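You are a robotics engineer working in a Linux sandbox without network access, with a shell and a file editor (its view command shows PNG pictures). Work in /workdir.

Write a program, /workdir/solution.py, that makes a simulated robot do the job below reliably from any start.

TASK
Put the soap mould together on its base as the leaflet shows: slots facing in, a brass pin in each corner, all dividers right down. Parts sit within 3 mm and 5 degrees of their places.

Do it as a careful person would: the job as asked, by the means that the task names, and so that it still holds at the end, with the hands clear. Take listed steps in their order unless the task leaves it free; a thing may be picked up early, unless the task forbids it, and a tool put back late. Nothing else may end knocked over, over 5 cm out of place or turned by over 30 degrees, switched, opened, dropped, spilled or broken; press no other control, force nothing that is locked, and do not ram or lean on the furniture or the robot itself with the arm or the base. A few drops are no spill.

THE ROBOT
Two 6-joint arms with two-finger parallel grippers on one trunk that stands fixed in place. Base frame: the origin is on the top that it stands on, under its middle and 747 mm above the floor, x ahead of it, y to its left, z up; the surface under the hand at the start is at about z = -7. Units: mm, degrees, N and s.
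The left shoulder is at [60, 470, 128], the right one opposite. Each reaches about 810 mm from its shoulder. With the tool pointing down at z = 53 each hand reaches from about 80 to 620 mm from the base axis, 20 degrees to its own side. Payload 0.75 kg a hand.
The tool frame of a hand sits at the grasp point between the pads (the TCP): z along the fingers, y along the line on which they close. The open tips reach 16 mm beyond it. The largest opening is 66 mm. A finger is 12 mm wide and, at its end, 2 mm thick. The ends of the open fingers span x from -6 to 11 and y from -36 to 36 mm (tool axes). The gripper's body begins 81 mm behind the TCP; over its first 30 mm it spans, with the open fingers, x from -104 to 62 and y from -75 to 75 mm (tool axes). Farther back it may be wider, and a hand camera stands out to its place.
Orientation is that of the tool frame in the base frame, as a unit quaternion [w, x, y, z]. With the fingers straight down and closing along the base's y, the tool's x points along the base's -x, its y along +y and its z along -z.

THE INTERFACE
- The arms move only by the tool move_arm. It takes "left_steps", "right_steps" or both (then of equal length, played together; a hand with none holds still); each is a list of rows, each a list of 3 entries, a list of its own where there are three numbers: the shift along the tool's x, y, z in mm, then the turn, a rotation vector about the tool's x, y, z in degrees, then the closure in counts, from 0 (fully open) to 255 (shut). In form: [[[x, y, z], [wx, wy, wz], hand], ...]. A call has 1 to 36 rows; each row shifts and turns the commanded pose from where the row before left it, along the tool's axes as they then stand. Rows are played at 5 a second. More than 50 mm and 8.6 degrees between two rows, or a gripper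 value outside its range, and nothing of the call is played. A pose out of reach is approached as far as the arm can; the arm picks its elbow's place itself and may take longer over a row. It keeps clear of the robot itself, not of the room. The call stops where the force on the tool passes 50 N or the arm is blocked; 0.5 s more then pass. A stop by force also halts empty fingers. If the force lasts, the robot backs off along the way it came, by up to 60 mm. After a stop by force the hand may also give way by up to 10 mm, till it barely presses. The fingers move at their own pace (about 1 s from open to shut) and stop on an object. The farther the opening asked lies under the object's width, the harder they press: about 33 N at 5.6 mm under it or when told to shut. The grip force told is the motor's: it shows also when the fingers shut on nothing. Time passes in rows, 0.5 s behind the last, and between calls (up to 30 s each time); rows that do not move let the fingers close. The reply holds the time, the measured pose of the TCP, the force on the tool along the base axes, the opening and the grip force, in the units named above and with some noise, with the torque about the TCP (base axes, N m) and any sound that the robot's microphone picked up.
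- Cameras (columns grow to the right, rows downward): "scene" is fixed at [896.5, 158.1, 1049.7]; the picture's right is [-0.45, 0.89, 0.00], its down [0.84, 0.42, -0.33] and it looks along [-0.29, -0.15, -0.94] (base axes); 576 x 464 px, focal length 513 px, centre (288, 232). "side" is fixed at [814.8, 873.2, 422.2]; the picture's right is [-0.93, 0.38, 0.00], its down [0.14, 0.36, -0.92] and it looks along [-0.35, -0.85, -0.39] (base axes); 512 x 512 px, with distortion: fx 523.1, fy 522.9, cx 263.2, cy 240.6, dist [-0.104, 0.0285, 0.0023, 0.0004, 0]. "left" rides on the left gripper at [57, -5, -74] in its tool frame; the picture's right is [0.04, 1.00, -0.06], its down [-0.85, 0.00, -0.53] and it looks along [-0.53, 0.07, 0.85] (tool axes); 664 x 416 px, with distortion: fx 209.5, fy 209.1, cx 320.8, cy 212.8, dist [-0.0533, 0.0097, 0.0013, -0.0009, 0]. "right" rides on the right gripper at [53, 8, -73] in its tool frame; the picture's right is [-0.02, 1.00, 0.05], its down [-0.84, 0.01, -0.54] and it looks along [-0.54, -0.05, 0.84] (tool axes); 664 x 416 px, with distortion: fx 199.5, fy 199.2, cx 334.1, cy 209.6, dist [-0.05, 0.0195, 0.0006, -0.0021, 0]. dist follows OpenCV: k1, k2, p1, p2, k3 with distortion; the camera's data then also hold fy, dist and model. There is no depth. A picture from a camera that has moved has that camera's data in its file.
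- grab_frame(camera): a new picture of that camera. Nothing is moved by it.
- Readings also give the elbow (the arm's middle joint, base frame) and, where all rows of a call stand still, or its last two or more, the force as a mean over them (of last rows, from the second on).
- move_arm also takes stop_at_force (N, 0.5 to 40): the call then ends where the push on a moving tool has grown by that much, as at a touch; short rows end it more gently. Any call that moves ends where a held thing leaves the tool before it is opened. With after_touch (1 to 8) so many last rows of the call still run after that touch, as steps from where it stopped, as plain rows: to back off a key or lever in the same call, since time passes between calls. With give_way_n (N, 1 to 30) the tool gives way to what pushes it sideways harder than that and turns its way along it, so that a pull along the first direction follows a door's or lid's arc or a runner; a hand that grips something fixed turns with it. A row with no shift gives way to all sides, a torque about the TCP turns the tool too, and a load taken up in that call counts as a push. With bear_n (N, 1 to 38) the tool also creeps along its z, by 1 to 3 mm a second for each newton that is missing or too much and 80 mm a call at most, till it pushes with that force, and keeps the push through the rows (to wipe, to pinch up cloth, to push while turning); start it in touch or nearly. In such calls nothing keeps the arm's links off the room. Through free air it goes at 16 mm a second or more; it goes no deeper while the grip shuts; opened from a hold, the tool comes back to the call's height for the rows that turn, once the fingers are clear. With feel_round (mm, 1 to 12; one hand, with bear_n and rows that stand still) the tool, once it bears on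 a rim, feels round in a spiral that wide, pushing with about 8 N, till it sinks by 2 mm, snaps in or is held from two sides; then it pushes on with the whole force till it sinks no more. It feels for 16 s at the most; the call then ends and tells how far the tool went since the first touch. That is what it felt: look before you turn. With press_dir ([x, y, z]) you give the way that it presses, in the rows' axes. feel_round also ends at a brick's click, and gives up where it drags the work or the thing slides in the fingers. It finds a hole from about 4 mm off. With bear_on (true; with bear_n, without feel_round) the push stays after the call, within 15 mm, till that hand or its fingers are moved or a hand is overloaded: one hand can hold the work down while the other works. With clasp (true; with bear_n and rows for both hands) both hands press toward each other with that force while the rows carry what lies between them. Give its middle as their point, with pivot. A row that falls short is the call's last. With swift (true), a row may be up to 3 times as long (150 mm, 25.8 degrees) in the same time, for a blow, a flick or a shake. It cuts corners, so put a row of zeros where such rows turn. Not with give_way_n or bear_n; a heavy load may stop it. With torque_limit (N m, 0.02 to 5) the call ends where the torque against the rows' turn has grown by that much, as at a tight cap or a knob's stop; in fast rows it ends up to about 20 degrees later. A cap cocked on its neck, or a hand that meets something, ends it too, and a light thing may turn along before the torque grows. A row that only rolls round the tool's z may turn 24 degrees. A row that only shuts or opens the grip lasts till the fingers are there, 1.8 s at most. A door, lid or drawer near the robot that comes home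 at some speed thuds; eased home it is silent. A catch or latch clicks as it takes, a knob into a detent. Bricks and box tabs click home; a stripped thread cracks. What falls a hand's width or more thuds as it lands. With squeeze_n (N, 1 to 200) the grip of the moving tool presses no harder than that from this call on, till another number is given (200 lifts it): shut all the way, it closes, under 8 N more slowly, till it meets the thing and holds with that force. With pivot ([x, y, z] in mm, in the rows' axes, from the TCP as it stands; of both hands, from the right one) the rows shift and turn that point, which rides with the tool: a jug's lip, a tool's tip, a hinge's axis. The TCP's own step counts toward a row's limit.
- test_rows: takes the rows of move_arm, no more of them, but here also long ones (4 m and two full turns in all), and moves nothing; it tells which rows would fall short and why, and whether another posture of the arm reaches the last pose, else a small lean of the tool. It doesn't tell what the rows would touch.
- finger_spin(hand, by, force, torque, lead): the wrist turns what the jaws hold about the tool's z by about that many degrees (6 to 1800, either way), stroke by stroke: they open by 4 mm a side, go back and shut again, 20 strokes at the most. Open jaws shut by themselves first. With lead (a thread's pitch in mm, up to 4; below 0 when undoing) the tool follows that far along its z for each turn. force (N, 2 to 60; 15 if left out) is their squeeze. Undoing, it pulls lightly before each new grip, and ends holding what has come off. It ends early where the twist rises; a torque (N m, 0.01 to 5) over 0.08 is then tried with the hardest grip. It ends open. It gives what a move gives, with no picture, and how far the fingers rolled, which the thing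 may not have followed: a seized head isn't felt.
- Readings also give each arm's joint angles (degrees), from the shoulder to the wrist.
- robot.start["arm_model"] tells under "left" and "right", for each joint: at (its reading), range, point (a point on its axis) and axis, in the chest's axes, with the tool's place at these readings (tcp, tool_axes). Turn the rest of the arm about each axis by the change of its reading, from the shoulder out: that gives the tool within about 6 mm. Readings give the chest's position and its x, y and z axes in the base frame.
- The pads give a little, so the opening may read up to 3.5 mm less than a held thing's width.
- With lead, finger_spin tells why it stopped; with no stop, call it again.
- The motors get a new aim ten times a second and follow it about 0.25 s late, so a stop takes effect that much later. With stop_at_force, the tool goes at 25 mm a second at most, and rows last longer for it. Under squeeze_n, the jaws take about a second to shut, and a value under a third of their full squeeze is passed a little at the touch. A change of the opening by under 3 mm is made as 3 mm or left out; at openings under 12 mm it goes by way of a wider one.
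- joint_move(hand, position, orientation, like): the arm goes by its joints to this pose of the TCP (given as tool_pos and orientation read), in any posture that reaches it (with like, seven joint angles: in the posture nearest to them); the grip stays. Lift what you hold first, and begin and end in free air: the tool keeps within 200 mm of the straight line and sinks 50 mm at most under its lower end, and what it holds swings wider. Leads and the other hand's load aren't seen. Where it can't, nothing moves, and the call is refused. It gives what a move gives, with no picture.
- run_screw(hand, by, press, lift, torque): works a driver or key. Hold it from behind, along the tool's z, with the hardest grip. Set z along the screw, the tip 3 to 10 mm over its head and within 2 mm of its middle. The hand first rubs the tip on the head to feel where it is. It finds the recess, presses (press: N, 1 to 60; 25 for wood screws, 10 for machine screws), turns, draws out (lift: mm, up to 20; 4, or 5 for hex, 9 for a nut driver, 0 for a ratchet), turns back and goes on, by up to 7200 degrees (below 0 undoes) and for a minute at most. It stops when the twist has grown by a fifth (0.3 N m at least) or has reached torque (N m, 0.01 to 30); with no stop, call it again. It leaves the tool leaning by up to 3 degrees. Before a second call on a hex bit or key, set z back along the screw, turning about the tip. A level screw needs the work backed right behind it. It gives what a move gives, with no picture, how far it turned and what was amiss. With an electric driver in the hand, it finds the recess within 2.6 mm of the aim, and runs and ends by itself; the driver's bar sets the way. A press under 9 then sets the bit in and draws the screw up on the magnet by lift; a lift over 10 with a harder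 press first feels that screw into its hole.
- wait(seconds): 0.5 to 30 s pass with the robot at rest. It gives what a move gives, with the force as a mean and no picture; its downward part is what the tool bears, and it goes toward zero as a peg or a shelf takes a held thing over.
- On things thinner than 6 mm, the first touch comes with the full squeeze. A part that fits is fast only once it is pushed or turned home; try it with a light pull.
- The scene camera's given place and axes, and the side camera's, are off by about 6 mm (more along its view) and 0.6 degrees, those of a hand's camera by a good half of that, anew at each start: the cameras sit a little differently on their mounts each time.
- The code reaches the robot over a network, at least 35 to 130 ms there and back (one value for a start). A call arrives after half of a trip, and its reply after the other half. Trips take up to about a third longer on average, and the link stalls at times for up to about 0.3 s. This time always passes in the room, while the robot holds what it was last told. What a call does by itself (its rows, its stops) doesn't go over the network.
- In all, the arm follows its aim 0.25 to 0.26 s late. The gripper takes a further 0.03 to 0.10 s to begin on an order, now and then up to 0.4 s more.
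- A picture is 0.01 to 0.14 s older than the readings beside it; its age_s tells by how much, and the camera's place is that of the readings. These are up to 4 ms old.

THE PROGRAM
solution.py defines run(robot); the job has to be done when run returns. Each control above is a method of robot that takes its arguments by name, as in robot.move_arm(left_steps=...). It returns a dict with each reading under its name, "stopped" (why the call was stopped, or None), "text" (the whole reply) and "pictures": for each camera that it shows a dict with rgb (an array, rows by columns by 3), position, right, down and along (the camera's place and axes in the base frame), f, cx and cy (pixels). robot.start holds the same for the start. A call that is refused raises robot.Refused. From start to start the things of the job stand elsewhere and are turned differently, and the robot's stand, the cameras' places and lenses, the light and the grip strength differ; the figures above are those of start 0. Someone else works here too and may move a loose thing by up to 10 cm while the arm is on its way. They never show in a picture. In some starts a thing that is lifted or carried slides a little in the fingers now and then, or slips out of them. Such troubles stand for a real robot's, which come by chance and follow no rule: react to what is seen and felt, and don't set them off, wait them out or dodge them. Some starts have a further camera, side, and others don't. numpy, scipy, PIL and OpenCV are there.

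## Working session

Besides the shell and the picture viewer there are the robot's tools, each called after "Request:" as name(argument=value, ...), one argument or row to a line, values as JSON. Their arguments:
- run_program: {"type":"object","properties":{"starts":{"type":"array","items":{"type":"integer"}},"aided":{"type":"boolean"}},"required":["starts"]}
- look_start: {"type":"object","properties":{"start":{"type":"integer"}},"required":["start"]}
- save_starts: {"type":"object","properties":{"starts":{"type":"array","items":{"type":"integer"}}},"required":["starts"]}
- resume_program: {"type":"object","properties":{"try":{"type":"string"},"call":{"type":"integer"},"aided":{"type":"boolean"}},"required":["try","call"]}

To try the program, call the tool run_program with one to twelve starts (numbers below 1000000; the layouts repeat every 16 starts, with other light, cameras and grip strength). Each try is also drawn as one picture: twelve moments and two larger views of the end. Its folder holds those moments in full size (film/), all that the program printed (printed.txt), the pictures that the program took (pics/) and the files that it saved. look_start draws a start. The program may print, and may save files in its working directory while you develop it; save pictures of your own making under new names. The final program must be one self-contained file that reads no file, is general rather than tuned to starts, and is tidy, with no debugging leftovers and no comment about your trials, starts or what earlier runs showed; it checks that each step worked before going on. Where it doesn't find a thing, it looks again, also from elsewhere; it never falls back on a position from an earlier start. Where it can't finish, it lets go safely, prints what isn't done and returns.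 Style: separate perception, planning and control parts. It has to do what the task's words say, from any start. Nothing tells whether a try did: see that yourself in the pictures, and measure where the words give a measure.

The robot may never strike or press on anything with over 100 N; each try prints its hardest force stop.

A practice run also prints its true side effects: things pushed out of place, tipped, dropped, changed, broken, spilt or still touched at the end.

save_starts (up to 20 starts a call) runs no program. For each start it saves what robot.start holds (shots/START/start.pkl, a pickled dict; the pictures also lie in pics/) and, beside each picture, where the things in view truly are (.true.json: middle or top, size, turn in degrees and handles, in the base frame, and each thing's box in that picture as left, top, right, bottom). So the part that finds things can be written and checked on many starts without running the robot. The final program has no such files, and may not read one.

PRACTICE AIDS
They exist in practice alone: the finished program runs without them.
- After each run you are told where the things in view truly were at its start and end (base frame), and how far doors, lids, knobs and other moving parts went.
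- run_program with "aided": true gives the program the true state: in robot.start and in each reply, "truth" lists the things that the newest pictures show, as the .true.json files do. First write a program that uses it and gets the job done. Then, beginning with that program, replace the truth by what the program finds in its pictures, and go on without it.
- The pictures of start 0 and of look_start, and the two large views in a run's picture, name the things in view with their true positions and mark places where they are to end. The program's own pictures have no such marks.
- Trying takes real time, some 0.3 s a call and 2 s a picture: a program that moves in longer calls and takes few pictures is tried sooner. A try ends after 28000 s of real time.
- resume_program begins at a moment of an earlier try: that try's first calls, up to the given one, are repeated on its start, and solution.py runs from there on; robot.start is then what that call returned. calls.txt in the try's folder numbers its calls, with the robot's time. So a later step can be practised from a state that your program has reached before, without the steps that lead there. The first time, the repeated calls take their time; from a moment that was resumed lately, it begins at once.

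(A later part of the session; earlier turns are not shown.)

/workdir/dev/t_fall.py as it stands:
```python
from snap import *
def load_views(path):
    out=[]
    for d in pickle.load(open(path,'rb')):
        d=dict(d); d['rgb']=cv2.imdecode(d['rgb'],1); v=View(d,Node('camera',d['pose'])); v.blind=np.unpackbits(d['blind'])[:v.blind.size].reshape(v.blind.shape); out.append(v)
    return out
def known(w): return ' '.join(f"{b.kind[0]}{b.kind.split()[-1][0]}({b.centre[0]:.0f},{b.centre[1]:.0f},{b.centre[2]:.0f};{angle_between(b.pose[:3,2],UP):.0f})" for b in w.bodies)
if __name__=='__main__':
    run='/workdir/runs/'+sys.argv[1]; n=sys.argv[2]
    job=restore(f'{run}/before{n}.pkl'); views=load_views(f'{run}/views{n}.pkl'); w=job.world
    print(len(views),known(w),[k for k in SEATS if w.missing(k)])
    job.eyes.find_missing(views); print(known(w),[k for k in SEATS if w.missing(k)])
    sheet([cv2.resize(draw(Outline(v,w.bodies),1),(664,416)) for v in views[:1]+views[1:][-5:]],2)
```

```bash
cd /workdir && cat src/h_control.py src/h_control2.py
```

```text
# ======================================================================================================
# Control
# ======================================================================================================


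class Arm:
    """One arm, steered joint by joint so that the joints' sag and friction can be made up for."""

    FRICTION = np.array([0.15, 0.51, 0.18, 0.14, 0.17, 0.2])
    ENDS = np.array([(-173, -101, 21, -174, 0, -174), (173, 69, 175, 174, 125, 174)])
    STIFFNESS = np.array([2.0, 2.6, 4.5, 1.0, 2.4, 1.0]) * 1000

    def __init__(self, robot, side):
        self.robot, self.side = robot, side
        self.outward = 1 if side == 'left' else -1
        self.linkage = Linkage(robot.start['chest position'] + SHOULDERS[int(side == 'right')])
        self.root = Node('correction by sight', np.eye(4))
        self.tool = Node('hand', np.eye(4), parent=self.root)
        self.offsets, self.opening = np.zeros(6), FULL_OPENING
        self.load = self.grasp = None
        self.read(robot.start)
        self.given_mount = self.mount = inverse(self.tool.pose) @ camera_pose(robot.start['pictures'][side])
        self.drift, self.way = np.zeros(6), np.zeros(6)
        self.command = self.aim(self.reading, 0)
        self.long_moves = self.tries = 0

    @property
    def joints(self):
        return self.reading + self.offsets

    def aim(self, reading, way):
        """The command under which the joints, turning this way, come to rest at a reading."""
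        frames = self.linkage.frames(reading)
        upper, fore, hand = np.diff([frames[k][:3, 3] @ frames[0][:3, 0] for k in (0, 2, 3, 5)]) / 1000
        lever = np.cross(frames[5][:3, 3] - frames[3][:3, 3], -UP) / 1000
        sag = np.array([0, 3.8 * upper + 2.8 * fore + 0.3 * hand, 1.5 * fore + 0.9 * hand,
                        1.8 * lever @ frames[3][:3, 2], 0.65 * lever @ frames[4][:3, 1], 0])
        return reading + self.drift - sag + way * (self.FRICTION + 0.4 * np.abs(sag))

    def read(self, reply):
        rotation = Rotation.from_quat(np.roll(reply[f'{self.side}_orientation'], -1)).as_matrix()
        pose = frame(rotation, reply[f'{self.side}_tool_pos'])
        told = np.delete(reply[f'{self.side}_joint angles'], 2) * np.where([1, 0, 0, 1, 0, 1], -self.outward, 1)
        rough = self.linkage.tool(told)
        miss = np.r_[pose[:3, 3] - rough[:3, 3], to_twist(pose @ inverse(rough))[3:]]
        system = np.vstack([self.linkage.jacobian(told), 1.5 * np.eye(6)])
        self.reading = told + np.linalg.lstsq(system, np.r_[miss, np.zeros(6)], rcond=None)[0]
        self.width = reply[f'{self.side}_width']
        self.tool.local, self.tool.shape = self.linkage.tool(self.joints), hand_shape(round(self.width))

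    def calibrate(self, offsets, mount):
        self.offsets, self.mount = offsets, mount
        self.tool.local = self.linkage.tool(self.joints)

    def posture(self, poses):
        return self.linkage.joints(inverse(self.root.pose) @ poses)

    def leeway(self, joints):
        """How far the joint that is nearest to its end can still turn."""
        return np.minimum(joints - self.offsets - self.ENDS[0], self.ENDS[1] - joints + self.offsets).min(-1)

    def play(self, commands, **options):
        """Sends joint commands as rows of tool steps."""
        closure = round(255 * (1 - self.opening / FULL_OPENING))
        rows = []
        for start, end in itertools.pairwise([self.command, *commands]):
            for count in itertools.count(2):
                poses = self.linkage.tool(np.linspace(start, end, count))
                steps = to_twist(inverse(poses[:-1]) @ poses[1:])
                if length(steps[:, :3]).max() < 49 and length(steps[:, 3:]).max() < 8.4:
                    break
            rows += [[step[:3], step[3:], closure] for step in steps.tolist()]
        self.command = commands[-1]
        for first in range(0, len(rows), 36):
            try:
                reply = self.robot.move_arm(**{f'{self.side}_steps': rows[first:first + 36]}, **options)
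                self.read(reply)
                stopped = reply['stopped']
            except self.robot.Refused as refusal:
                stopped = refusal
            if stopped:
                self.command, self.long_moves = self.aim(self.reading, 0), 0
                raise Trouble(f'the {self.side} arm stopped: {stopped}')

    def follow(self, path, learning=0.35):
        """Runs along joint angles, one set a row, and learns from where the joints end up."""
        commands, driven, reached = [self.command], np.zeros(6, bool), self.reading
        for target in np.asarray(path) - self.offsets:
            going = np.abs(target - reached) > 0.02
            way = np.where(going, np.sign(target - reached), self.way)
            if len(commands) == 1 and (way != self.way).any():
                commands.append(np.where(way != self.way, self.aim(reached, 0.7 * way), self.command))
            self.way, driven, reached = way, driven | going, np.where(going, target, reached)
            commands.append(np.where(going, self.aim(target, way), commands[-1]))
        self.play(commands[1:])
        self.drift = self.drift + learning * driven * (self.command - self.aim(self.reading, self.way))

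    def surprise(self):
        """How far the command is from the one that the readings call for, and the worst of that in the main joints."""
        excess = self.command + self.drift - self.aim(self.reading, self.way)
        return excess, np.abs(excess[[0, 1, 2, 4]]).max()

    def travel(self, corners):
        """A long move through joint postures. The drift of the command is reckoned out afterwards."""
        path, self.root.pose = [], np.eye(4)
        for start, end in itertools.pairwise([self.joints, *corners]):
            step = to_twist(inverse(self.linkage.tool(start)) @ self.linkage.tool(end))
            rows = max(length(step[:3]) / 32, length(step[3:]) / 6.5, np.abs(end - start).max() / 7.5)
            path += list(np.linspace(start, end, int(rows + 1.95))[1:])
        if path:
            before = path[-2] if len(path) > 1 else self.joints
            self.follow(path[:-1] + [before + share * (path[-1] - before) for share in (0.6, 0.9, 1)], 0)
        if len(path) > 3:
            if self.surprise()[1] > 0.6:
                self.follow(path[-1] - np.outer([0.6, 0.3, 0.1, 0, 0], self.way), 0)
            excess, worst = self.surprise()
            self.long_moves = 1 if worst > 0.9 else self.long_moves + 1
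            self.command = self.command - excess / min(self.long_moves, 8)
            self.drift = 0.4 * self.surprise()[0]

    def slide(self, pose, pace=10.0, free=True):
        """A straight move of so many mm a row, ending gently."""
        step = to_twist(inverse(self.tool.pose) @ pose)
        rows = int(max(length(step[:3]), 3 * length(step[3:])) / pace) + 1
        shares = np.r_[np.arange(1, rows), rows - 0.25, rows] / rows
        path = self.posture(between(self.tool.pose, pose, shares))
        if np.abs(np.diff([self.joints, *path], axis=0)).max() > 25 or self.leeway(path[-1]) < 0:
            raise Trouble(f'the {self.side} arm cannot go straight there')
        self.follow(path, 0.35 * free)

    def rise(self, height):
        """Goes straight up, as far as the arm's reach allows."""
        poses = shift(z=np.arange(height, 0, -5)) @ self.tool.pose
        path = self.posture(poses)
        fine = (np.abs(path - self.joints).max(1) < 50) & (self.leeway(path) > 0.1)
        if fine.any():
            self.slide(poses[fine][0], 8, False)

    def haul(self, poses):
        """Pulls something heavy along a path, making up for the lag that it causes."""
        drift, path = self.drift, self.posture(poses)
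        self.follow(np.vstack([np.linspace(a, b, 4)[1:] for a, b in itertools.pairwise([self.joints, *path])]), 0.7)
        if 3 < self.miss(poses[-1]) < 30:
            self.follow(path[[-1, -1]], 0)
        self.drift = drift
        self.relax()

    def miss(self, pose):
        step = to_twist(inverse(self.tool.pose) @ pose)
        return max(length(step[:3]), 2 * length(step[3:]))

    def settle(self, pose, tolerance=0.9):
        """Goes to a pose in free air and corrects until it is there."""
        for _ in range(4):
            if self.miss(pose) < tolerance:
                break
            self.slide(pose)

    def press(self, forces):
        """Bears on what the tool touches with one force after the other, a row each. The last one stays."""
        torques = np.degrees(np.asarray(forces, float) @ self.linkage.jacobian(self.joints)[:3])
        self.play([self.aim(self.reading, np.clip(8 * twist, -1, 1)) + twist for twist in torques / self.STIFFNESS])

    def relax(self):
        self.way = np.zeros(6)
        self.play([self.aim(self.reading, 0)])

    def grip(self, opening, squeeze=200):
        rows = 2 + int(abs(opening - self.width) / 13)
        self.opening = opening
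        self.play([self.command] * rows, squeeze_n=squeeze)

    def holds(self, width):
        return max(width - 3.5, 0.3 * width) < self.width < width + 3

    def take(self, part, grasp):
        """Shuts the fingers on a part, which centres it between the pads."""
        self.grip(0)
        if not self.holds(grasp.widths):
            self.grip(opening_for(max(grasp.widths, self.width), 8))
            raise Trouble(f'the {part.kind} is not between the fingers')
        part.ride_on(self.tool)
        part.local = from_twist(to_twist(part.local @ grasp.poses) * (1, 0, 1, 0, 1, 0)) @ inverse(grasp.poses)
        self.load, self.grasp, self.tries = part, grasp, 0

    def check_load(self):
        if not self.holds(self.grasp.widths):
            raise Trouble(f'the {self.load.kind} has slipped out')

    def let_go(self, slack=8):
        if self.load is not None and self.load.parent is self.tool:
            self.load.ride_on(None)
        self.load = self.grasp = None
        self.grip(opening_for(self.width + 1, slack))

# Half the length of what has to fit between two guides, and how far the part is slid to and fro to get it in.
CLOSE_FIT = {SHORT_WALL: (65.6, 2.1, 1.3), LONG_DIVIDER: (116.2, 0.5, 0.5), CROSS_DIVIDER: (69.4, 0.8, 0.8)}
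# Heights over the seat, and how far outward a wall keeps there to pass the liner and the other walls.
OUTWARD = {LONG_WALL: ((1, 3), (0.5, 1.6)), SHORT_WALL: ((1, 3, 10, 17), (0.5, 1.6, 1.6, 4))}
FEELING = np.array([(0, 0), (0, 0), (0, 1.4), (0, -1.4), (0, 0), (1.4, 0), (-1.4, 0), (1.6, 1.6),
                    (0, 0), (-1.6, -1.6), (-1.6, 1.6), (1.6, -1.6)])
ROCKING = np.array([(0, 0), (0, -1), (1, 0), (0, 1), (-1, 0), (0, -1), (0, 1), (0, 0)])


def rocking_push(force, axes):
    """Forces that bear down while they sway to all sides, and end in a light push."""
    forces = np.c_[ROCKING * (1.5 + force / 5), [-force] * (len(ROCKING) - 1) + [-3]]
    return np.repeat(forces, 2, 0) @ axes[:3, :3].T


class Insertion:
    """Takes one held part into its seat: lined up by sight, and lowered by feel."""

    def __init__(self, arm, seat, watch):
        self.arm, self.seat, self.watch = arm, seat, watch
        self.part, self.height = arm.load, ENTRY[seat.kind] * seat.world.scale
        self.bias, self.lead, self.held = np.zeros(2), np.zeros(2), self.part.local
        self.arrival = self.tool(shift(0, -8 * (seat.kind == SHORT_WALL), self.height + 14))

    @property
    def level(self):
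        return self.seat.relative(self.part)[2, 3]

    def goal(self, offset):
        """The part's pose at an offset from its seat. Near the mouth it goes by the guides."""
        middle = self.seat.mating_pose() if offset[2, 3] > self.height - 15 else self.seat.pose
        outward = np.interp(offset[2, 3], *OUTWARD[self.seat.kind]) if self.seat.kind in WALLS else 0
        return middle @ shift(y=-outward) @ offset

    def tool(self, offset):
        return self.goal(offset) @ inverse(self.part.local)

    def stray(self, offset):
        """Where the two ends of the part's foot are, seen from where they should be."""
        feet = self.seat.ends * (1, 0, 0)
        return apply(inverse(self.goal(offset)) @ self.part.pose, feet) - feet

    def is_at(self, offset, tolerance):
        return length(self.stray(offset) * (1, 1, 0.35)).max() < tolerance

    def look(self, arrived=False):
        self.arm.check_load()
        self.watch(in_seat(self.part) if self.level < self.height / 3 else in_grip(self.arm, 1.3), arrived)

    def line_up(self, offset):
        self.bias = np.zeros(2)
        for _ in range(4):
            if angle_between(self.held[:3, 2], self.part.local[:3, 2]) > 12:
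                raise Trouble(f'the {self.part.kind} has turned in the fingers')
            for _ in range(4):
                if not self.is_at(offset, 0.8):
                    self.arm.slide(self.tool(offset), 6)
            self.look()
            if self.is_at(offset, 1.2):
                return
        if not self.is_at(offset, 4):
            raise Trouble(f'the {self.part.kind} cannot be lined up')

    def step(self, offset, pace=2.5):
        """A short move that may end in touch, aimed off by how the last ones strayed."""
        self.arm.slide(self.tool(shift(*self.bias) @ offset), pace, False)
        self.bias = 0.7 * self.bias - 0.55 * self.stray(offset).mean(0)[:2].clip(-2, 2)

    def lower(self, aside, bottom, patience):
        """Goes down in short steps; tells whether the part kept up to within so many mm."""
        for level in np.linspace(self.level, bottom, max(0, int((self.level - bottom) / 6)) + 2)[1:]:
            self.step(shift(*aside, level), 4)
            if self.level > level + patience:
                return False
        return True

    def enter(self, aside, end):
        """One try at getting the part into its seat, a close fit with one end first; tells whether it is in."""
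        x, y = aside + self.lead
        if self.seat.kind in CLOSE_FIT:
            half, back, forth = CLOSE_FIT[self.seat.kind]
            tilt = turn('y', end * np.degrees(3.2 / half))
            back, x = x / 2 - back * end, x / 2 + forth * end
            self.line_up(shift(back, y, self.height + 7) @ tilt)
            self.step(shift(back, y, self.height) @ tilt)
            for _ in range(2):
                if not self.is_at(shift(x, y, self.height) @ tilt, 1.0):
                    self.step(shift(x, y, self.height) @ tilt)
        else:
            self.line_up(shift(x, y, self.height + 4))
        self.step(shift(x, y, self.height - 4))
        self.lead = (self.lead - 0.6 * self.stray(shift(*aside, self.level)).mean(0)[:2]).clip(-2, 2)
        depth = max(self.height - 13, -2)
        if not self.lower(aside / 2, depth, 5) and depth > 0:
            return False
        self.look()
        beside, above, _ = self.seat.misfit(self.part)
        return beside < 7 and above < max(depth + 6.5, 12)

    def astray(self):
        """How far the worse end of a divider is to one side of its slot, and which end that is."""
        ends = self.stray(shift(z=self.level))[:, 1] * (self.seat.kind in DIVIDERS)
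        return max(zip(ends, (-1, 1)), key=lambda end: abs(end[0]))

    def ease(self, count):
        """Draws a caught part up a little. A divider is also swept across, for an end beside its slot to find it."""
        offset = shift(z=self.level + 7 + count)
        if self.seat.kind in DIVIDERS:
            aside, end = self.astray()
            sweep = (2 + count) * (-np.sign(aside) if count % 2 or abs(aside) > 2 else (-1) ** (count // 2))
            offset = offset @ shift(y=sweep) @ turn('z', 25 * sweep * end / SLABS[self.seat.kind][0])
        self.arm.slide(self.tool(offset), 3, False)
        self.bias = np.zeros(2)
        self.step(shift(z=self.level))
        self.look()

    def work_down(self):
        """Lowers an entered part, easing it wherever it catches; tells whether it got near the bottom.

        A divider that catches may be wedging the walls apart, so at first it is rather entered anew.
        """
        near, divider = 9 if self.seat.kind in WALLS else 6, self.seat.kind in DIVIDERS
        for count, aside in enumerate(FEELING[:1 if divider and self.seat.tries < 3 else 7] * (not divider)):
            if count:
                self.ease(count)
            if self.level > max(self.height - 3, near):
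                return False
            if self.lower(aside, -3, 4.5 + count) or (self.level < near and abs(self.astray()[0]) < 2 + count / 4):
                return True
        return False

    def scrape(self):
        """Slides a wall that stands on the rim or on the liner across into its groove."""
        for force in (3, 4, 5):
            above, inward = self.seat.misfit(self.part).above, self.seat.relative(self.part)[1, 3]
            if above > 2.2:
                push = self.seat.pose[:3, :3] @ (0, force if above - inward > ENTRY[LONG_WALL] else -force, -2)
                self.arm.press(np.outer([0.5, 0.8, 1, 1, 1, 0.4], push))
                self.look()

    def press_home(self):
        """Presses harder and harder; tells whether the part went down."""
        for force in (4, 9, 16):
            self.arm.press(rocking_push(force, self.seat.pose))
            self.look()
            if self.seat.misfit(self.part).above < 1 + force / 16:
                return True
            if self.seat.kind in WALLS:
                self.scrape()
        return self.seat.misfit(self.part).above < (2.5 if self.seat.kind in WALLS else 7)

    def run(self):
        self.look(True)
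        for end in (1, -1, 1, -1):
            aside = FEELING[self.seat.tries % len(FEELING)]
            self.seat.tries += 1
            self.arm.tries += 1
            if self.enter(aside, end) and self.work_down() and self.press_home():
                return
            self.arm.rise(max(self.height + 8 - self.level, 3))
            self.look()
        raise Trouble(f'the {self.part.kind} does not go in')
```

```bash
cd /workdir; cat dev/t_p6.py; cat dev/t_p1.py; cat dev/z_trace.py
```

```text
from snap import *
for run in sorted(glob.glob('/workdir/runs/02[356]_start*'),key=lambda r:int(r.split('start')[1])%16):
    js=jobs(run); job=restore(js[len(js)*2//5]); r=board_pull(job.world,job.arms)
    print(run[-11:],int(run[-2:])%16,r and (r[0].side,apply(r[1],PAD)/job.world.scale,round(angle_between(r[1][:3,2],-UP)),int(r[2])))
from t_fall import *
import time
def load(r,n):
    job=restore(f'/workdir/runs/{r}/job{n}.pkl'); return job
def why(job,pin,bodies,tr):
    w=job.world; terrain=Terrain(w.table,[b for b in bodies if b is not pin]); arm=job.arms[0]
    tools=pin.pose@tr.turns[:,None]@tr.grasps.poses; W=np.broadcast_to(tr.grasps.widths,tools.shape[:2])
    ok=np.isfinite(reach(arm,tools,35,terrain))&(tools[...,2,2]<-.25)
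    for wd in np.unique(W):
        T=tools[ok&(W==wd)]
        if not len(T): print('   none in reach'); continue
        f,p=(apply(T,x) for x in hand_points(round(wd+8))); sh=apply(T,fingertip_shape(round(wd+2)).corners)
        a,b,c=-terrain.headroom(f,0),-terrain.headroom(sh,0),terrain.headroom(p,7)
        print(f'   w{wd:.0f} reach {len(T)} fingers {(a<3.5).sum()} shut {(b<.7).sum()} palm {(c>4).sum()} f&s {((a<3.5)&(b<.7)).sum()} all {((a<3.5)&(b<.7)&(c>4)).sum()} minslant {angle_between(T[:,:3,2],-UP).min():.0f}')
if __name__=='__main__':
  for r,n in(('026_start34',468),('026_start41',433),('026_start45',433)):
    job=load(r,n); w=job.world; tr=Transfers(PIN,w,job.arms); pin=w.loose(PIN)[0]; pb=w.of_kind(PIN_BOARD)[0]
    print(r,w.scale,'tip',apply(inverse(pb.pose)@pin.pose,(0,0,0))/w.scale,'head',apply(inverse(pb.pose)@pin.pose,(0,0,HEAD_MIDDLE*w.scale))/w.scale)
    why(job,pin,w.bodies,tr); why(job,pin,[b for b in w.bodies if b.kind!=CROSS_DIVIDER],tr)

import sys as _sys; _sys.path.insert(0,'/workdir/dev')
exec(open('/workdir/dev/trace_body.py').read())
```

```bash
cd /workdir && cat src/b_models.py
```

```text
# ======================================================================================================
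# Models: the mould's parts at their nominal size, the hand and the arm
# ======================================================================================================

BASE, WALL_BOARD, PIN_BOARD, LEAFLET = 'base', 'wall board', 'pin board', 'leaflet'
LONG_WALL, SHORT_WALL, PIN = 'long wall', 'short wall', 'pin'
LONG_DIVIDER, CROSS_DIVIDER = 'long divider', 'cross divider'
WALLS, DIVIDERS = (LONG_WALL, SHORT_WALL), (LONG_DIVIDER, CROSS_DIVIDER)

# A part's frame lies under its middle, x along it and z up; a wall's slots face +y.
# The frames of the base and the boards lie on the face that the walls stand on.
THICKNESS = {BASE: 32.7, WALL_BOARD: 12.0, PIN_BOARD: 12.0, LEAFLET: 0.0}
SLOTS = 45.2 * np.array([-1.5, -0.5, 0.5, 1.5])
WALL_TOP, LUG_TOP, LINER_TOP = 46.0, 22.5, 5.0
PIN_NECK, PIN_TOP, HEAD_RADIUS = 57.3, 71.0, 9.1
HEAD_MIDDLE = (PIN_NECK + PIN_TOP) / 2
LEAFLET_SLOPE = 63.0
PIN_STOCK = np.array([(95, y, 0.5) for y in (-75, -25, 25, 75)])

# Half the length, half the thickness and the height of each flat part's top face.
SLABS = {LONG_WALL: (112.7, 8, WALL_TOP), SHORT_WALL: (82, 8, WALL_TOP),
         LONG_DIVIDER: (116.2, 2, 40.7), CROSS_DIVIDER: (69.4, 2, 40.5)}

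# The places of the parts on the base, as x, y, z and heading, in the leaflet's order.
SEATS = {
    LONG_WALL: [(0, -74, 0.5, 0), (0, 74, 0.5, 180)],
    SHORT_WALL: [(121, 0, 0.8, 90), (-121, 0, 0.8, -90)],
    PIN: [(x, y, WALL_TOP + 1.7 - PIN_NECK, 0) for x in (-121, 121) for y in (-74, 74)],
    LONG_DIVIDER: [(0, 0, LINER_TOP + 0.5, 0)],
    CROSS_DIVIDER: [(x, 0, LINER_TOP + 1, 90) for x in SLOTS],
}

# How far over its place a part first meets what guides it, and the kind of part that this guide is.
ENTRY = {LONG_WALL: 7.3, SHORT_WALL: LUG_TOP, PIN: 55.0, LONG_DIVIDER: 41.0, CROSS_DIVIDER: 40.5}
GUIDE = {LONG_WALL: None, SHORT_WALL: LONG_WALL, PIN: SHORT_WALL, LONG_DIVIDER: SHORT_WALL, CROSS_DIVIDER: LONG_WALL}


def hole(x, y, z):
    return cone(x, y, (z - 1, z + 0.05), (3.7, 3.7), HOLE, 12)


def comb(half, slots, y, z, mouth, material):
    """The teeth that remain between upright slots with flared mouths."""
    teeth = []
    for a, b in itertools.pairwise([None, *slots, None]):
        left = [(-half, z[1]), (-half, z[0])] if a is None else [
            (a + 4.5, z[1]), (a + 2.6, z[1] - mouth), (a + 2.6, z[0])]
        right = [(half, z[0]), (half, z[1])] if b is None else [
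            (b - 2.6, z[0]), (b - 2.6, z[1] - mouth), (b - 4.5, z[1])]
        teeth.append(prism(left + right, 'y', *y, material))
    return teeth


def wall_solids(body, end, slots, lug):
    solids = [box((-body, body), (-8, 4), (0, WALL_TOP), WOOD)] + comb(body, slots, (4, 8), (0, WALL_TOP), 6, WOOD)
    for k in (1, -1):
        solids += [box((k * body, k * end), (-8, 8), lug, WOOD), hole(k * (end - 8), 0, lug[1])]
    return solids


def base_solids():
    solids = [box((-150, 150), (-100, 100), (2 - THICKNESS[BASE], 0), RED),
              box((-112.5, 112.5), (-65.5, 65.5), (-1, LINER_TOP), WHITE)]
    for k in (1, -1):
        for axis, foot, half in (('x', 83, 141), ('y', 130, 86)):
            rim = [(k * foot, 0), (k * (foot + 11), 0), (k * (foot + 11), 7.3), (k * (foot + 3), 7.3)]
            solids.append(prism(rim, axis, -half, half, RED))
    return solids + [hole(x, y, 0) for x, y, _, _ in SEATS[PIN]]


def leaflet_solids():
    """An A3 sheet that leans back from its foot edge, which runs along x."""
    depth, height = 297 * np.cos(np.radians(LEAFLET_SLOPE)), 297 * np.sin(np.radians(LEAFLET_SLOPE))
    return [prism([(a * depth, a * height), (a * depth + 3, a * height), (b * depth + 3, b * height),
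                   (b * depth, b * height)], 'x', -210, 210, PAPER)
            for a, b in itertools.pairwise(np.linspace(0, 1, 15))]


class PinShape(Shape):
    """A pin. Seen from above, only its cap shows, as its sides then mirror what is behind them."""

    def __init__(self, scale):
        rings = [(0, 1.2), (4, 2.8), (PIN_NECK, 2.8), (PIN_NECK, HEAD_RADIUS), (69.4, HEAD_RADIUS), (PIN_TOP, 7.5)]
        solids = [cone(0, 0, (a, b), (r, s), BRASS) for (a, r), (b, s) in itertools.pairwise(rings) if b > a]
        super().__init__(solids, scale)
        self.cap = Shape(solids[-1:], scale)

    def seen_from(self, eye):
        return self.cap if angle_between(eye - self.cap.centre, UP) < 39 else self


def make_shapes(scale):
    tab = [(-20, 40.5), (20, 40.5), (20, 54.5), (16, 58.5), (-16, 58.5), (-20, 54.5)]
    solids = {
        BASE: base_solids(),
        WALL_BOARD: [box((-135, 135), (-115, 115), (-10.5, 0), BLUE)],
        PIN_BOARD: [box((-125, 125), (-95, 95), (-10.5, 0), BLUE), box((82, 108), (-90, 90), (0, 28.5), BLUE)]
        + [hole(x, y, 28.5) for x, y, _ in PIN_STOCK]
        + [box((x + 3 * k, x + 8 * k), (y - 6, y + 6), (0, 14), BLUE)
           for x, y, k in itertools.product((-100, -55, -10, 35), (-47, 47), (1, -1))],
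        LONG_WALL: wall_solids(112.7, 129, SLOTS, (0, LUG_TOP)),
        SHORT_WALL: wall_solids(65.6, 82, [0], (LUG_TOP + 1, WALL_TOP)),
        LONG_DIVIDER: [box((-116.2, 116.2), (-2, 2), (0, 19.5), WHITE)]
        + comb(116.2, SLOTS, (-2, 2), (19.5, 40.7), 4.3, WHITE),
        CROSS_DIVIDER: [box((k * 2.9, k * 69.4), (-2, 2), (0, 20), WHITE) for k in (1, -1)]
        + [box((-69.4, 69.4), (-2, 2), (20, 40.5), WHITE), prism(tab, 'y', -2, 2, WHITE)],
    }
    shapes = {kind: Shape(pieces, scale) for kind, pieces in solids.items()}
    return {LEAFLET: Shape(leaflet_solids()), PIN: PinShape(scale), **shapes}


FULL_OPENING = 66.0
FINGERTIP = 14.5
PAD = np.array([3.4, 0.0, 8.5])
POINTING_DOWN = turn('y', 180)

# Balls (x, y, z, radius) that together cover a hand.
SHOULDERS = np.array([(60, 470, 0.2), (60, -470, 0.2)])
HAND_BALLS = np.array([(3.4, 0, 9, 7), (2, 0, -3, 11), (1, 0, -20, 17), (0, 0, -42, 30), (0, 0, -68, 36),
                       (0, 52, -93, 28), (0, -52, -93, 28), (0, 0, -105, 42), (54, 0, -84, 25), (-55, 0, -115, 34),
                       (-92, 0, -112, 28), (0, 0, -145, 44), (0, 0, -195, 44)])


def finger_solids(width, sections):
    """Both fingers, from cross-sections: z, the span in x and the span in y beyond the pad."""
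    def ring(side, z, x, y):
        return [(x[i], side * (width / 2 + y[j]), z) for i, j in ((0, 0), (1, 0), (1, 1), (0, 1))]
    return [Solid(ring(side, *a), ring(side, *b), BLACK) for side in (1, -1) for a, b in itertools.pairwise(sections)]


@cache
def fingertip_shape(width):
    """The straight-edged ends of the fingers."""
    return Shape(finger_solids(width, [(FINGERTIP, (-1.5, 8.3), (-0.5, 0.7)), (-40, (-19.6, 19.6), (4, 23.5))]))


def whole_fingers(width):
    return finger_solids(width, [(FINGERTIP, (-1.5, 8.3), (0, 1.5)), (-22, (-14, 16), (2, 16.5)),
                                 (-36, (-25, 26), (2, 23)), (-50, (-25, 26), (2, 27)), (-81, (-18, 18), (0, 32))])


def palm_solids():
    """The rail, the camera, the bracket across from it and the wrist."""
    rail = [(-20, -75), (20, -75), (33, -40), (33, 40), (20, 75), (-20, 75), (-33, 40), (-33, -40)]
    return [prism(rail, 'z', -106, -81, BLACK),
            prism([(30, -81), (44, -66), (66, -66), (74, -86), (60, -102), (30, -106)], 'y', -20, 20, BLACK),
            prism([(-30, -88), (-104, -93), (-116, -118), (-70, -148), (-30, -140)], 'y', -23, 23, BLACK),
            cone(0, 0, (-225, -100), (42, 42), BLACK, 8)]


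@cache
def hand_shape(width):
    return Shape(whole_fingers(width) + palm_solids())


def skin(solids, spacing):
    """Points spread over the faces of convex solids."""
    points = []
    for solid in solids:
        lower, upper = np.split(solid.corners, 2)
        hubs = [np.broadcast_to(ring.mean(0), ring.shape) for ring in (lower, upper)]
        for a, b in itertools.pairwise([hubs[0], lower, upper, hubs[1]]):
            for ring in np.linspace(a, b, int(2 * length(b - a).max() / spacing) + 2):
                points += [np.linspace(p, q, int(2 * length(q - p) / spacing) + 2)
                           for p, q in zip(ring, np.roll(ring, 1, 0))]
    points = np.vstack([solid.corners for solid in solids] + points)
    return points[np.unique(np.floor(points / spacing), axis=0, return_index=True)[1]]


class Linkage:
    """The kinematics of one arm."""

    UPPER_ARM, FOREARM, HAND, CRANK = 305.9, 300.0, 199.7, 11.3

    def __init__(self, shoulder):
        self.shoulder = np.asarray(shoulder, float)

    def frames(self, joints):
        """The frames behind the six joints; the last is the tool's."""
        q = np.moveaxis(joints, -1, 0)
        links = [move(self.shoulder) @ turn('z', q[0]), turn('y', q[1] + self.CRANK),
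                 shift(z=self.UPPER_ARM) @ turn('y', q[2] - self.CRANK), shift(z=self.FOREARM) @ turn('z', q[3]),
                 turn('y', q[4]), turn('z', q[5]) @ shift(z=self.HAND)]
        return list(itertools.accumulate(links, np.matmul))

    def tool(self, joints):
        return self.frames(joints)[-1]

    def jacobian(self, joints):
        """The tool's shift and turn for one degree of each joint."""
        frames = np.array(self.frames(joints))
        axes = frames[np.arange(6), :3, [2, 1, 1, 2, 1, 2]]
        return np.hstack([np.radians(np.cross(axes, frames[-1, :3, 3] - frames[:, :3, 3])), axes]).T

    def wrist(self, tool):
        """Where the wrist is, seen from the shoulder."""
        return tool[..., :3, 3] - self.HAND * tool[..., :3, 2] - self.shoulder

    def joints(self, tool):
        """The joint angles for a tool pose; out of reach, the arm comes out straight."""
        x, y, z = np.moveaxis(self.wrist(tool), -1, 0)
        a, b = self.UPPER_ARM, self.FOREARM
        swing = np.arctan2(y, x)
        bend = np.arccos(np.clip((x * x + y * y + z * z - a * a - b * b) / (2 * a * b), -1, 1))
        lean = np.arctan2(np.hypot(x, y), z) - np.arctan2(b * np.sin(bend), a + b * np.cos(bend))
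        cs, ss, cp, sp = (f(angle)[..., None] for angle in (swing, lean + bend) for f in (np.cos, np.sin))
        outward = cs * tool[..., 0, :3] + ss * tool[..., 1, :3]
        across = cs * tool[..., 1, :3] - ss * tool[..., 0, :3]
        under, along = cp * outward - sp * tool[..., 2, :3], sp * outward + cp * tool[..., 2, :3]
        angles = [swing, lean, bend, np.arctan2(across[..., 2], under[..., 2]),
                  np.arccos(np.clip(along[..., 2], -1, 1)), np.arctan2(along[..., 1], -along[..., 0])]
        return np.degrees(np.stack(angles, -1)) + [0, -self.CRANK, self.CRANK, 0, 0, 0]
```

```bash
cd /workdir && cat dev/snap.py; cat dev/sum.sh; cat dev/trace_body.py; ls runs/026_start34/*.pkl | tr '\n' ' ' | sed 's#runs/026_start34/##g' | cut -c1-1500
```

```text
# load snapshots offline: from snap import *; job,arms,anchors,subject,a,k,calls=restore(path)
import sys,pickle,glob,json,os; sys.path.insert(0,'/workdir/dev')
import lib; from lib import *
np.set_printoptions(precision=1,suppress=True,linewidth=250,floatmode='fixed')
sys._classes=vars(lib)
class U(pickle.Unpickler):
    def persistent_load(s,i): return None
def restore(name):
    o=U(open(name,'rb')).load(); job=o[0] if isinstance(o,tuple) else o; job.world.resize(job.world.scale)
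    for a in job.arms: a.tool.shape=hand_shape(round(a.width)); a.__dict__.setdefault('tries',0)
    for b in job.world.bodies: b.__dict__.setdefault('given_up',[])
    return o
_idx={}
def picture(run,call,cam=None):
    """the picture that call number `call` (1-based) took"""
    if run not in _idx:
        grabs=[int(l.split()[0]) for l in open(run+'/calls.txt') if 'grab_frame' in l]
        fs=sorted([f for f in glob.glob(run+'/pics/*.png') if not os.path.basename(f).startswith('000_')],key=lambda f:int(os.path.basename(f).split('_')[0]))
        _idx[run]=dict(zip(grabs[len(grabs)-len(fs):],fs))
    f=_idx[run][call]; d=json.load(open(f[:-4]+'.json')); d['rgb']=cv2.imread(f)[...,::-1].copy(); assert cam is None or cam in f,(f,cam); return d
def replay(run,n):
    job,arms,anchors,subject,a,k,calls=o=restore(f'{run}/s{n:03d}.pkl'); q=iter(range(calls+1,calls+9))
    job.eyes.picture=lambda cam:picture(run,next(q),cam)
    return o
def draw(o,sc=2):
    v=o.view; im=cv2.resize(v.rgb[...,::-1].astype(np.uint8),None,fx=sc,fy=sc,interpolation=cv2.INTER_CUBIC)
    if len(o):
        sp=o.support(); px,_=o.update()
        for p,s in zip(px,sp): cv2.circle(im,tuple(((p+.5)*sc*16-8).astype(int).tolist()),16,(0,255,0) if s>.5 else (255,0,255),-1,cv2.LINE_AA,4)
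    return im
def around(im,c,r,sc): 
    im=cv2.copyMakeBorder(im,r*sc,r*sc,r*sc,r*sc,0); x,y=np.clip((np.asarray(c)*sc).astype(int),0,np.array(im.shape[1::-1])-2*r*sc); return im[y:y+2*r*sc,x:x+2*r*sc].copy()
def sheet(ims,cols,out='/workdir/v/a.png'):
    ims=list(ims)
    while len(ims)%cols: ims.append(ims[0]*0)
    cv2.imwrite(out,np.vstack([np.hstack(ims[i:i+cols]) for i in range(0,len(ims),cols)]))
def looks(pattern,runs='016'):
    """(run, n) of the looks that follow log lines matching the pattern"""
    import re
    for run in sorted(glob.glob(f'/workdir/runs/{runs}_start*')):
        on=False
        for l in open(run+'/log.txt'):
            m=re.search(r' o(\d\d\d) ev',l)
            if m and on: yield run,int(m[1])
            elif not m and '. aim' not in l: on=bool(re.search(pattern,l))
def pic(f): d=json.load(open(f[:-4]+'.json')); d['rgb']=cv2.imread(f)[...,::-1].copy(); return d
def jobs(run): return sorted(glob.glob(f'{run}/job*.pkl'),key=lambda p:int(p.split('job')[-1][:-4]))
def scenes(run): return sorted([f for f in glob.glob(run+'/pics/*scene.png') if '/000_' not in f],key=lambda f:int(os.path.basename(f).split('_')[0]))
for d in runs/$1_start*; do echo "== $d H=$(grep -c HAND_OVER $d/log.txt)"; grep -E 'TROUBLE|!!|REPAIR|PUSH_DOWN|failed|PUT_DOWN|SCRAPE|INSERT|Traceback' $d/log.txt | awk '/INSERT/{last=$0; next} {if(last){print last; last=""}; print}' | cut -c1-130; grep END $d/log.txt | cut -c1-260; done
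# dev tracing: wraps the program's classes; writes log.txt, overlays oNNN.jpg and snapshots sNNN.pkl
import pickle,time,traceback,functools
np.set_printoptions(precision=1,suppress=True,linewidth=250,floatmode='fixed')
_S=dict(n=0,calls=0,clock=0,truth=None,job=None,seat=None,depth=0,outl=None); _LOG=open('log.txt','w')
def _f(v): return '['+' '.join(f'{x:.1f}' for x in np.ravel(v))+']'
def _log(*a): print(f"{_S['calls']:4d} {_S['clock']:5.0f}"+' '*_S['depth'],*[_f(x) if isinstance(x,(np.ndarray,tuple)) else f'{x:.2f}' if isinstance(x,(float,np.floating)) else x for x in a],file=_LOG,flush=True)
def _draw(o,sc=2):
    v=o.view; im=cv2.resize(v.rgb[...,::-1].astype(np.uint8),None,fx=sc,fy=sc,interpolation=cv2.INTER_CUBIC)
    if len(o):
        sp=o.support(); px,_=o.update()
        for p,s in zip(px,sp): cv2.circle(im,tuple(((p+.5)*sc*16-8).astype(int).tolist()),16,(0,255,0) if s>.5 else (255,0,255),-1,cv2.LINE_AA,4)
    return im
class _Robot:
    def __init__(s,r): s.r=r; s.start=r.start; s.Refused=r.Refused
    def __getattr__(s,name):
        if name.startswith('__'): raise AttributeError(name)
        def call(**k):
            r=getattr(s.r,name)(**k); _S['calls']+=1; _S['clock']=r.get('clock',_S['clock'])
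            if r.get('truth'): _S['truth']=r['truth']
            if name=='grab_frame': _S.setdefault('pics',[]).append(r['pictures'][k['camera']])
            else:
                odd=[l for l in r['text'].split('\n') if any(w in l.lower() for w in('sound','heard','thud','click','stopped','short'))]
                if odd: _log('!!',' | '.join(odd)[:300])
            return r
        return call
class _P(pickle.Pickler):
    def persistent_id(s,o):
        if isinstance(o,_Robot): return 'robot'
        if isinstance(o,Transfers): return 'transfers'
        if isinstance(o,Shape): return 'shape'
    def reducer_override(s,o):
        if isinstance(o,type) and globals().get(o.__name__) is o and o.__name__ in('Node','Body','Arm','World','Seat','Eyes','Hands','Job','Linkage','Grasps','Freedom'): return eval,(f"__import__('sys')._classes['{o.__name__}']",)
        return NotImplemented
class _U(pickle.Unpickler):
    def persistent_load(s,i): return _S.get('robot') if i=='robot' else None
def _save(name,obj):
    try: _P(open(name,'wb')).dump(obj)
    except Exception as e: _log('save failed',repr(e))
def _restore(name):
    import sys; sys._classes=globals(); o=_U(open(name,'rb')).load(); job=o[0] if isinstance(o,tuple) else o; job.world.resize(job.world.scale)
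    for a in job.arms: a.tool.shape=hand_shape(round(a.width)); a.__dict__.setdefault('tries',0)
    for b in job.world.bodies: b.__dict__.setdefault('given_up',[])
    return o
def _short(x):
    if isinstance(x,Arm): return x.side
    if isinstance(x,Seat): _S['seat']=x; return f'seat({x.kind} {x.place[0]:.0f},{x.place[1]:.0f})'
    if isinstance(x,Node): return f'{x.kind}@{_f(x.centre)}'
    if isinstance(x,Grasps): return f'g(pad{_f(apply(x.poses,PAD))} z{_f(x.poses[:3,2])} x{_f(x.poses[:3,0])} w{x.widths:.1f})'
    if isinstance(x,np.ndarray) and x.shape[-2:]==(4,4): x=x.reshape(-1,4,4)[-1]; return f'{_f(x[:3,3])}/{heading(x):.0f}/{angle_between(x[:3,2],UP):.0f}'
    if isinstance(x,np.ndarray): return _f(x)
    if isinstance(x,tuple) and hasattr(x,'cost'): return f'cost {x.cost:.1f}'
    return str(x)[:30] if isinstance(x,(str,int,float)) else ''
def _wrap(cls,name,after=None,before=None):
    if not hasattr(cls,name): return
    f=getattr(cls,name)
    def g(self,*a,**k):
        if before: before(self,*a)
        _log(name.upper(),*map(_short,a)); _S['depth']+=1
        try: r=f(self,*a,**k)
        except Trouble as e:
            if not hasattr(e,'told'): e.told=1; _log('TROUBLE',e)
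            raise
        finally: _S['depth']-=1
        if after: after(self,r,*a)
        return r
    setattr(cls,name,g)
_w0,_o0=Eyes.watch,Eyes.outlines
def _outl(self,*a): _S['outl']=r=_o0(self,*a); return r
def _watch(self,arms,anchors,subject,*a,**k):
    _S['n']+=1; n=_S['n']; _S['pics']=[]; l0=subject.node.local; _save(f's{n:03d}.pkl',(_S['job'],arms,anchors,subject,a,k,_S['calls'])); r=_w0(self,arms,anchors,subject,*a,**k)
    cv2.imwrite(f'o{n:03d}.jpg',np.hstack([_draw(o) for o in _S['outl']])); b=subject.node; s=_S['seat']
    rel=('rel',to_twist(s.relative(b))) if s is not None and s.kind==b.kind and length(s.relative(b)[:2,3])<15 else ()
    _log(f'o{n:03d}',f'ev {r[0]:.2f} {r[1]:.2f} d',to_twist(inverse(subject.offset)@inverse(l0)@b.local@subject.offset),'r',*[round(length((x.tool.pose-x.tool.local)[:3,3])) for x in arms],*rel); return r
Eyes.watch,Eyes.outlines=_watch,_outl
def _state(job,*a): _log('  known:',' '.join(f"{b.kind[0]}{b.kind.split()[-1][0]}({b.centre[0]:.0f},{b.centre[1]:.0f},{b.centre[2]:.0f};{angle_between(b.pose[:3,2],UP):.0f})" for b in job.world.bodies))
def _sheet(self,r,views):
    _S['n']+=1; ims=[cv2.resize(_draw(Outline(v,self.world.bodies),1),(664,416)) for v in views[:1]+views[1:][-5:]]; ims+=[ims[0]*0]*(6-len(ims))
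    cv2.imwrite(f"o{_S['n']:03d}.jpg",np.vstack([np.hstack(ims[:3]),np.hstack(ims[3:])])); _log(f"o{_S['n']:03d} missing",[k for k in SEATS if self.world.missing(k)])
def _fits(ss): return ' '.join(s.kind[0]+s.kind.split()[-1][0]+(_f(s.misfit(s.occupant)) if s.occupant else '-') for s in ss)
def _chk(job,*a): _save(f"job{_S['calls']}.pkl",job)
for _n in('pick','hand_over','insert','put_down','drag_base','push_down','pull_board'): _wrap(Hands,_n)
_wrap(Hands,'post_watcher',lambda s,r,w,seat,*a:_log('  dist',[round(length((x.tool.pose@x.mount)[:3,3]-seat.pose[:3,3])) for x in r],'q',w.joints))
_wrap(Job,'survey',_state); _wrap(Job,'take_stock',_state,_chk); _wrap(Job,'fetch',None,_chk); _wrap(Job,'deliver',None,_chk); _wrap(Job,'pick'); _wrap(Job,'repair',None,_chk); _wrap(Job,'inspect',lambda j,r,ss:_log('  fit',_fits(ss)),_chk); _wrap(Eyes,'follow_stands',lambda e,r,v:_log('  moved',*map(_short,r),'ev',*[evidence(e.outlines([v],[b]),b) for b in e.world.stands])); _wrap(Job,'make_ready',lambda j,r:_log('  base',_short(j.world.base.pose)),_chk); _wrap(Eyes,'find_missing',_sheet)
_wrap(BaseMover,'best_pose',lambda m,r:_log('  home',_short(m.home),'target',_short(r),m.costs(np.array([m.home,r]))))
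_wrap(Arm,'take',lambda a,r,p,g:_log('  width',a.width,'inhand',to_twist(p.local@g.poses)))
_p0=Arm.press
def _press(self,f,*a,**k): z=self.tool.pose[:3,3]; _p0(self,f,*a,**k); _log('press',np.min(np.array(f)[:,2]),'moved',self.tool.pose[:3,3]-z)
Arm.press=_press
_wrap(Insertion,'scrape')
for _n in('enter','work_down','press_home'): _wrap(Insertion,_n,lambda s,r,*a:None if r else _log('  failed'),lambda s,*a:_S.update(ins=s))
_s0=Arm.slide
def _slide(self,pose,*a,**k):
    _s0(self,pose,*a,**k); i=_S.get('ins')
    if i is not None and i.part is self.load:
        I=inverse(i.seat.pose); g=to_twist(I@pose@i.part.local); t=to_twist(I@i.part.pose); _log('. aim',g[:3],'err',t-g)
Arm.slide=_slide
_f0=Arm.follow; _J=[]
def _follow(self,path,learning=.35):
    r0,w0,d0=self.reading,self.way,self.drift; _f0(self,path,learning); _J.append((self.side,_S['calls'],learning,len(path),self.load.kind if self.load else '',r0,w0,d0,np.array(path[-1])-self.offsets,self.way,self.command,self.reading))
Arm.follow=_follow
_fm=Eyes.find_missing
def _fm2(self,views):
    pickle.dump([dict(rgb=v.raw,f=v.focal[0],fy=v.focal[1],cx=v.middle[0]+.5,cy=v.middle[1]+.5,dist=v.lens,pose=v.camera.pose,blind=np.packbits(v.blind)) for v in views],open(f"views{_S['calls']}.pkl",'wb')); _save(f"before{_S['calls']}.pkl",_S['job']); _fm(self,views)
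Eyes.find_missing=_fm2
_v0=View.__init__
def _vi(self,p,c): _v0(self,p,c); self.raw=cv2.imencode('.png',np.asarray(p['rgb'],np.uint8))[1]
View.__init__=_vi
MOST_SETBACKS=4
_i0=Job.__init__
def _init(self,robot):
    _S['job']=self
    if not robot.start.get('clock',0): _i0(self,robot)
    else:
        name=open('/workdir/dev/resume.txt').read().strip(); o=_restore(name); self.__dict__.update((o[0] if isinstance(o,tuple) else o).__dict__); self.transfers={k:Transfers(k,self.world,self.arms) for k in SEATS}
        _S['calls']=int(name.split('job')[-1][:-4]); Job.survey=lambda s:None
Job.__init__=_init
_run0=run
def run(robot):
    t=time.process_time(); _S['robot']=_Robot(robot)
    try: _run0(_S['robot'])
    except Exception: _log(traceback.format_exc()); print('CRASH',traceback.format_exc()[-300:])
    w=_S['job'].world; pickle.dump(_J,open('joints.pkl','wb'))
    if w.of_kind(BASE): _log('END cpu',round(time.process_time()-t),_fits(w.seats))
before132.pkl before468.pkl before47.pkl before480.pkl before494.pkl before507.pkl before61.pkl before88.pkl job120.pkl job124.pkl job132.pkl job145.pkl job182.pkl job197.pkl job230.pkl job241.pkl job260.pkl job288.pkl job303.pkl job333.pkl job345.pkl job376.pkl job389.pkl job404.pkl job434.pkl job454.pkl job456.pkl job468.pkl job470.pkl job480.pkl job482.pkl job49.pkl job494.pkl job496.pkl job507.pkl job61.pkl job78.pkl job88.pkl job98.pkl joints.pkl s003.pkl s004.pkl s006.pkl s007.pkl s008.pkl s009.pkl s010.pkl s011.pkl s012.pkl s013.pkl s014.pkl s016.pkl s017.pkl s018.pkl s019.pkl s020.pkl s021.pkl s022.pkl s023.pkl s024.pkl s025.pkl s026.pkl s027.pkl s028.pkl s029.pkl s030.pkl s031.pkl s032.pkl s033.pkl s034.pkl s035.pkl s036.pkl s037.pkl s038.pkl s039.pkl s040.pkl s041.pkl s042.pkl s043.pkl s044.pkl s045.pkl s046.pkl s047.pkl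 s048.pkl s049.pkl s050.pkl s051.pkl s052.pkl s053.pkl s054.pkl s055.pkl s056.pkl s057.pkl s058.pkl s059.pkl s060.pkl s061.pkl s062.pkl s063.pkl s064.pkl s065.pkl s066.pkl s067.pkl s068.pkl s069.pkl s070.pkl s071.pkl s072.pkl s073.pkl s074.pkl s075.pkl s076.pkl s077.pkl views132.pkl views468.pkl views47.pkl views480.pkl views494.pkl views507.pkl views61.pkl views88.pkl 
```

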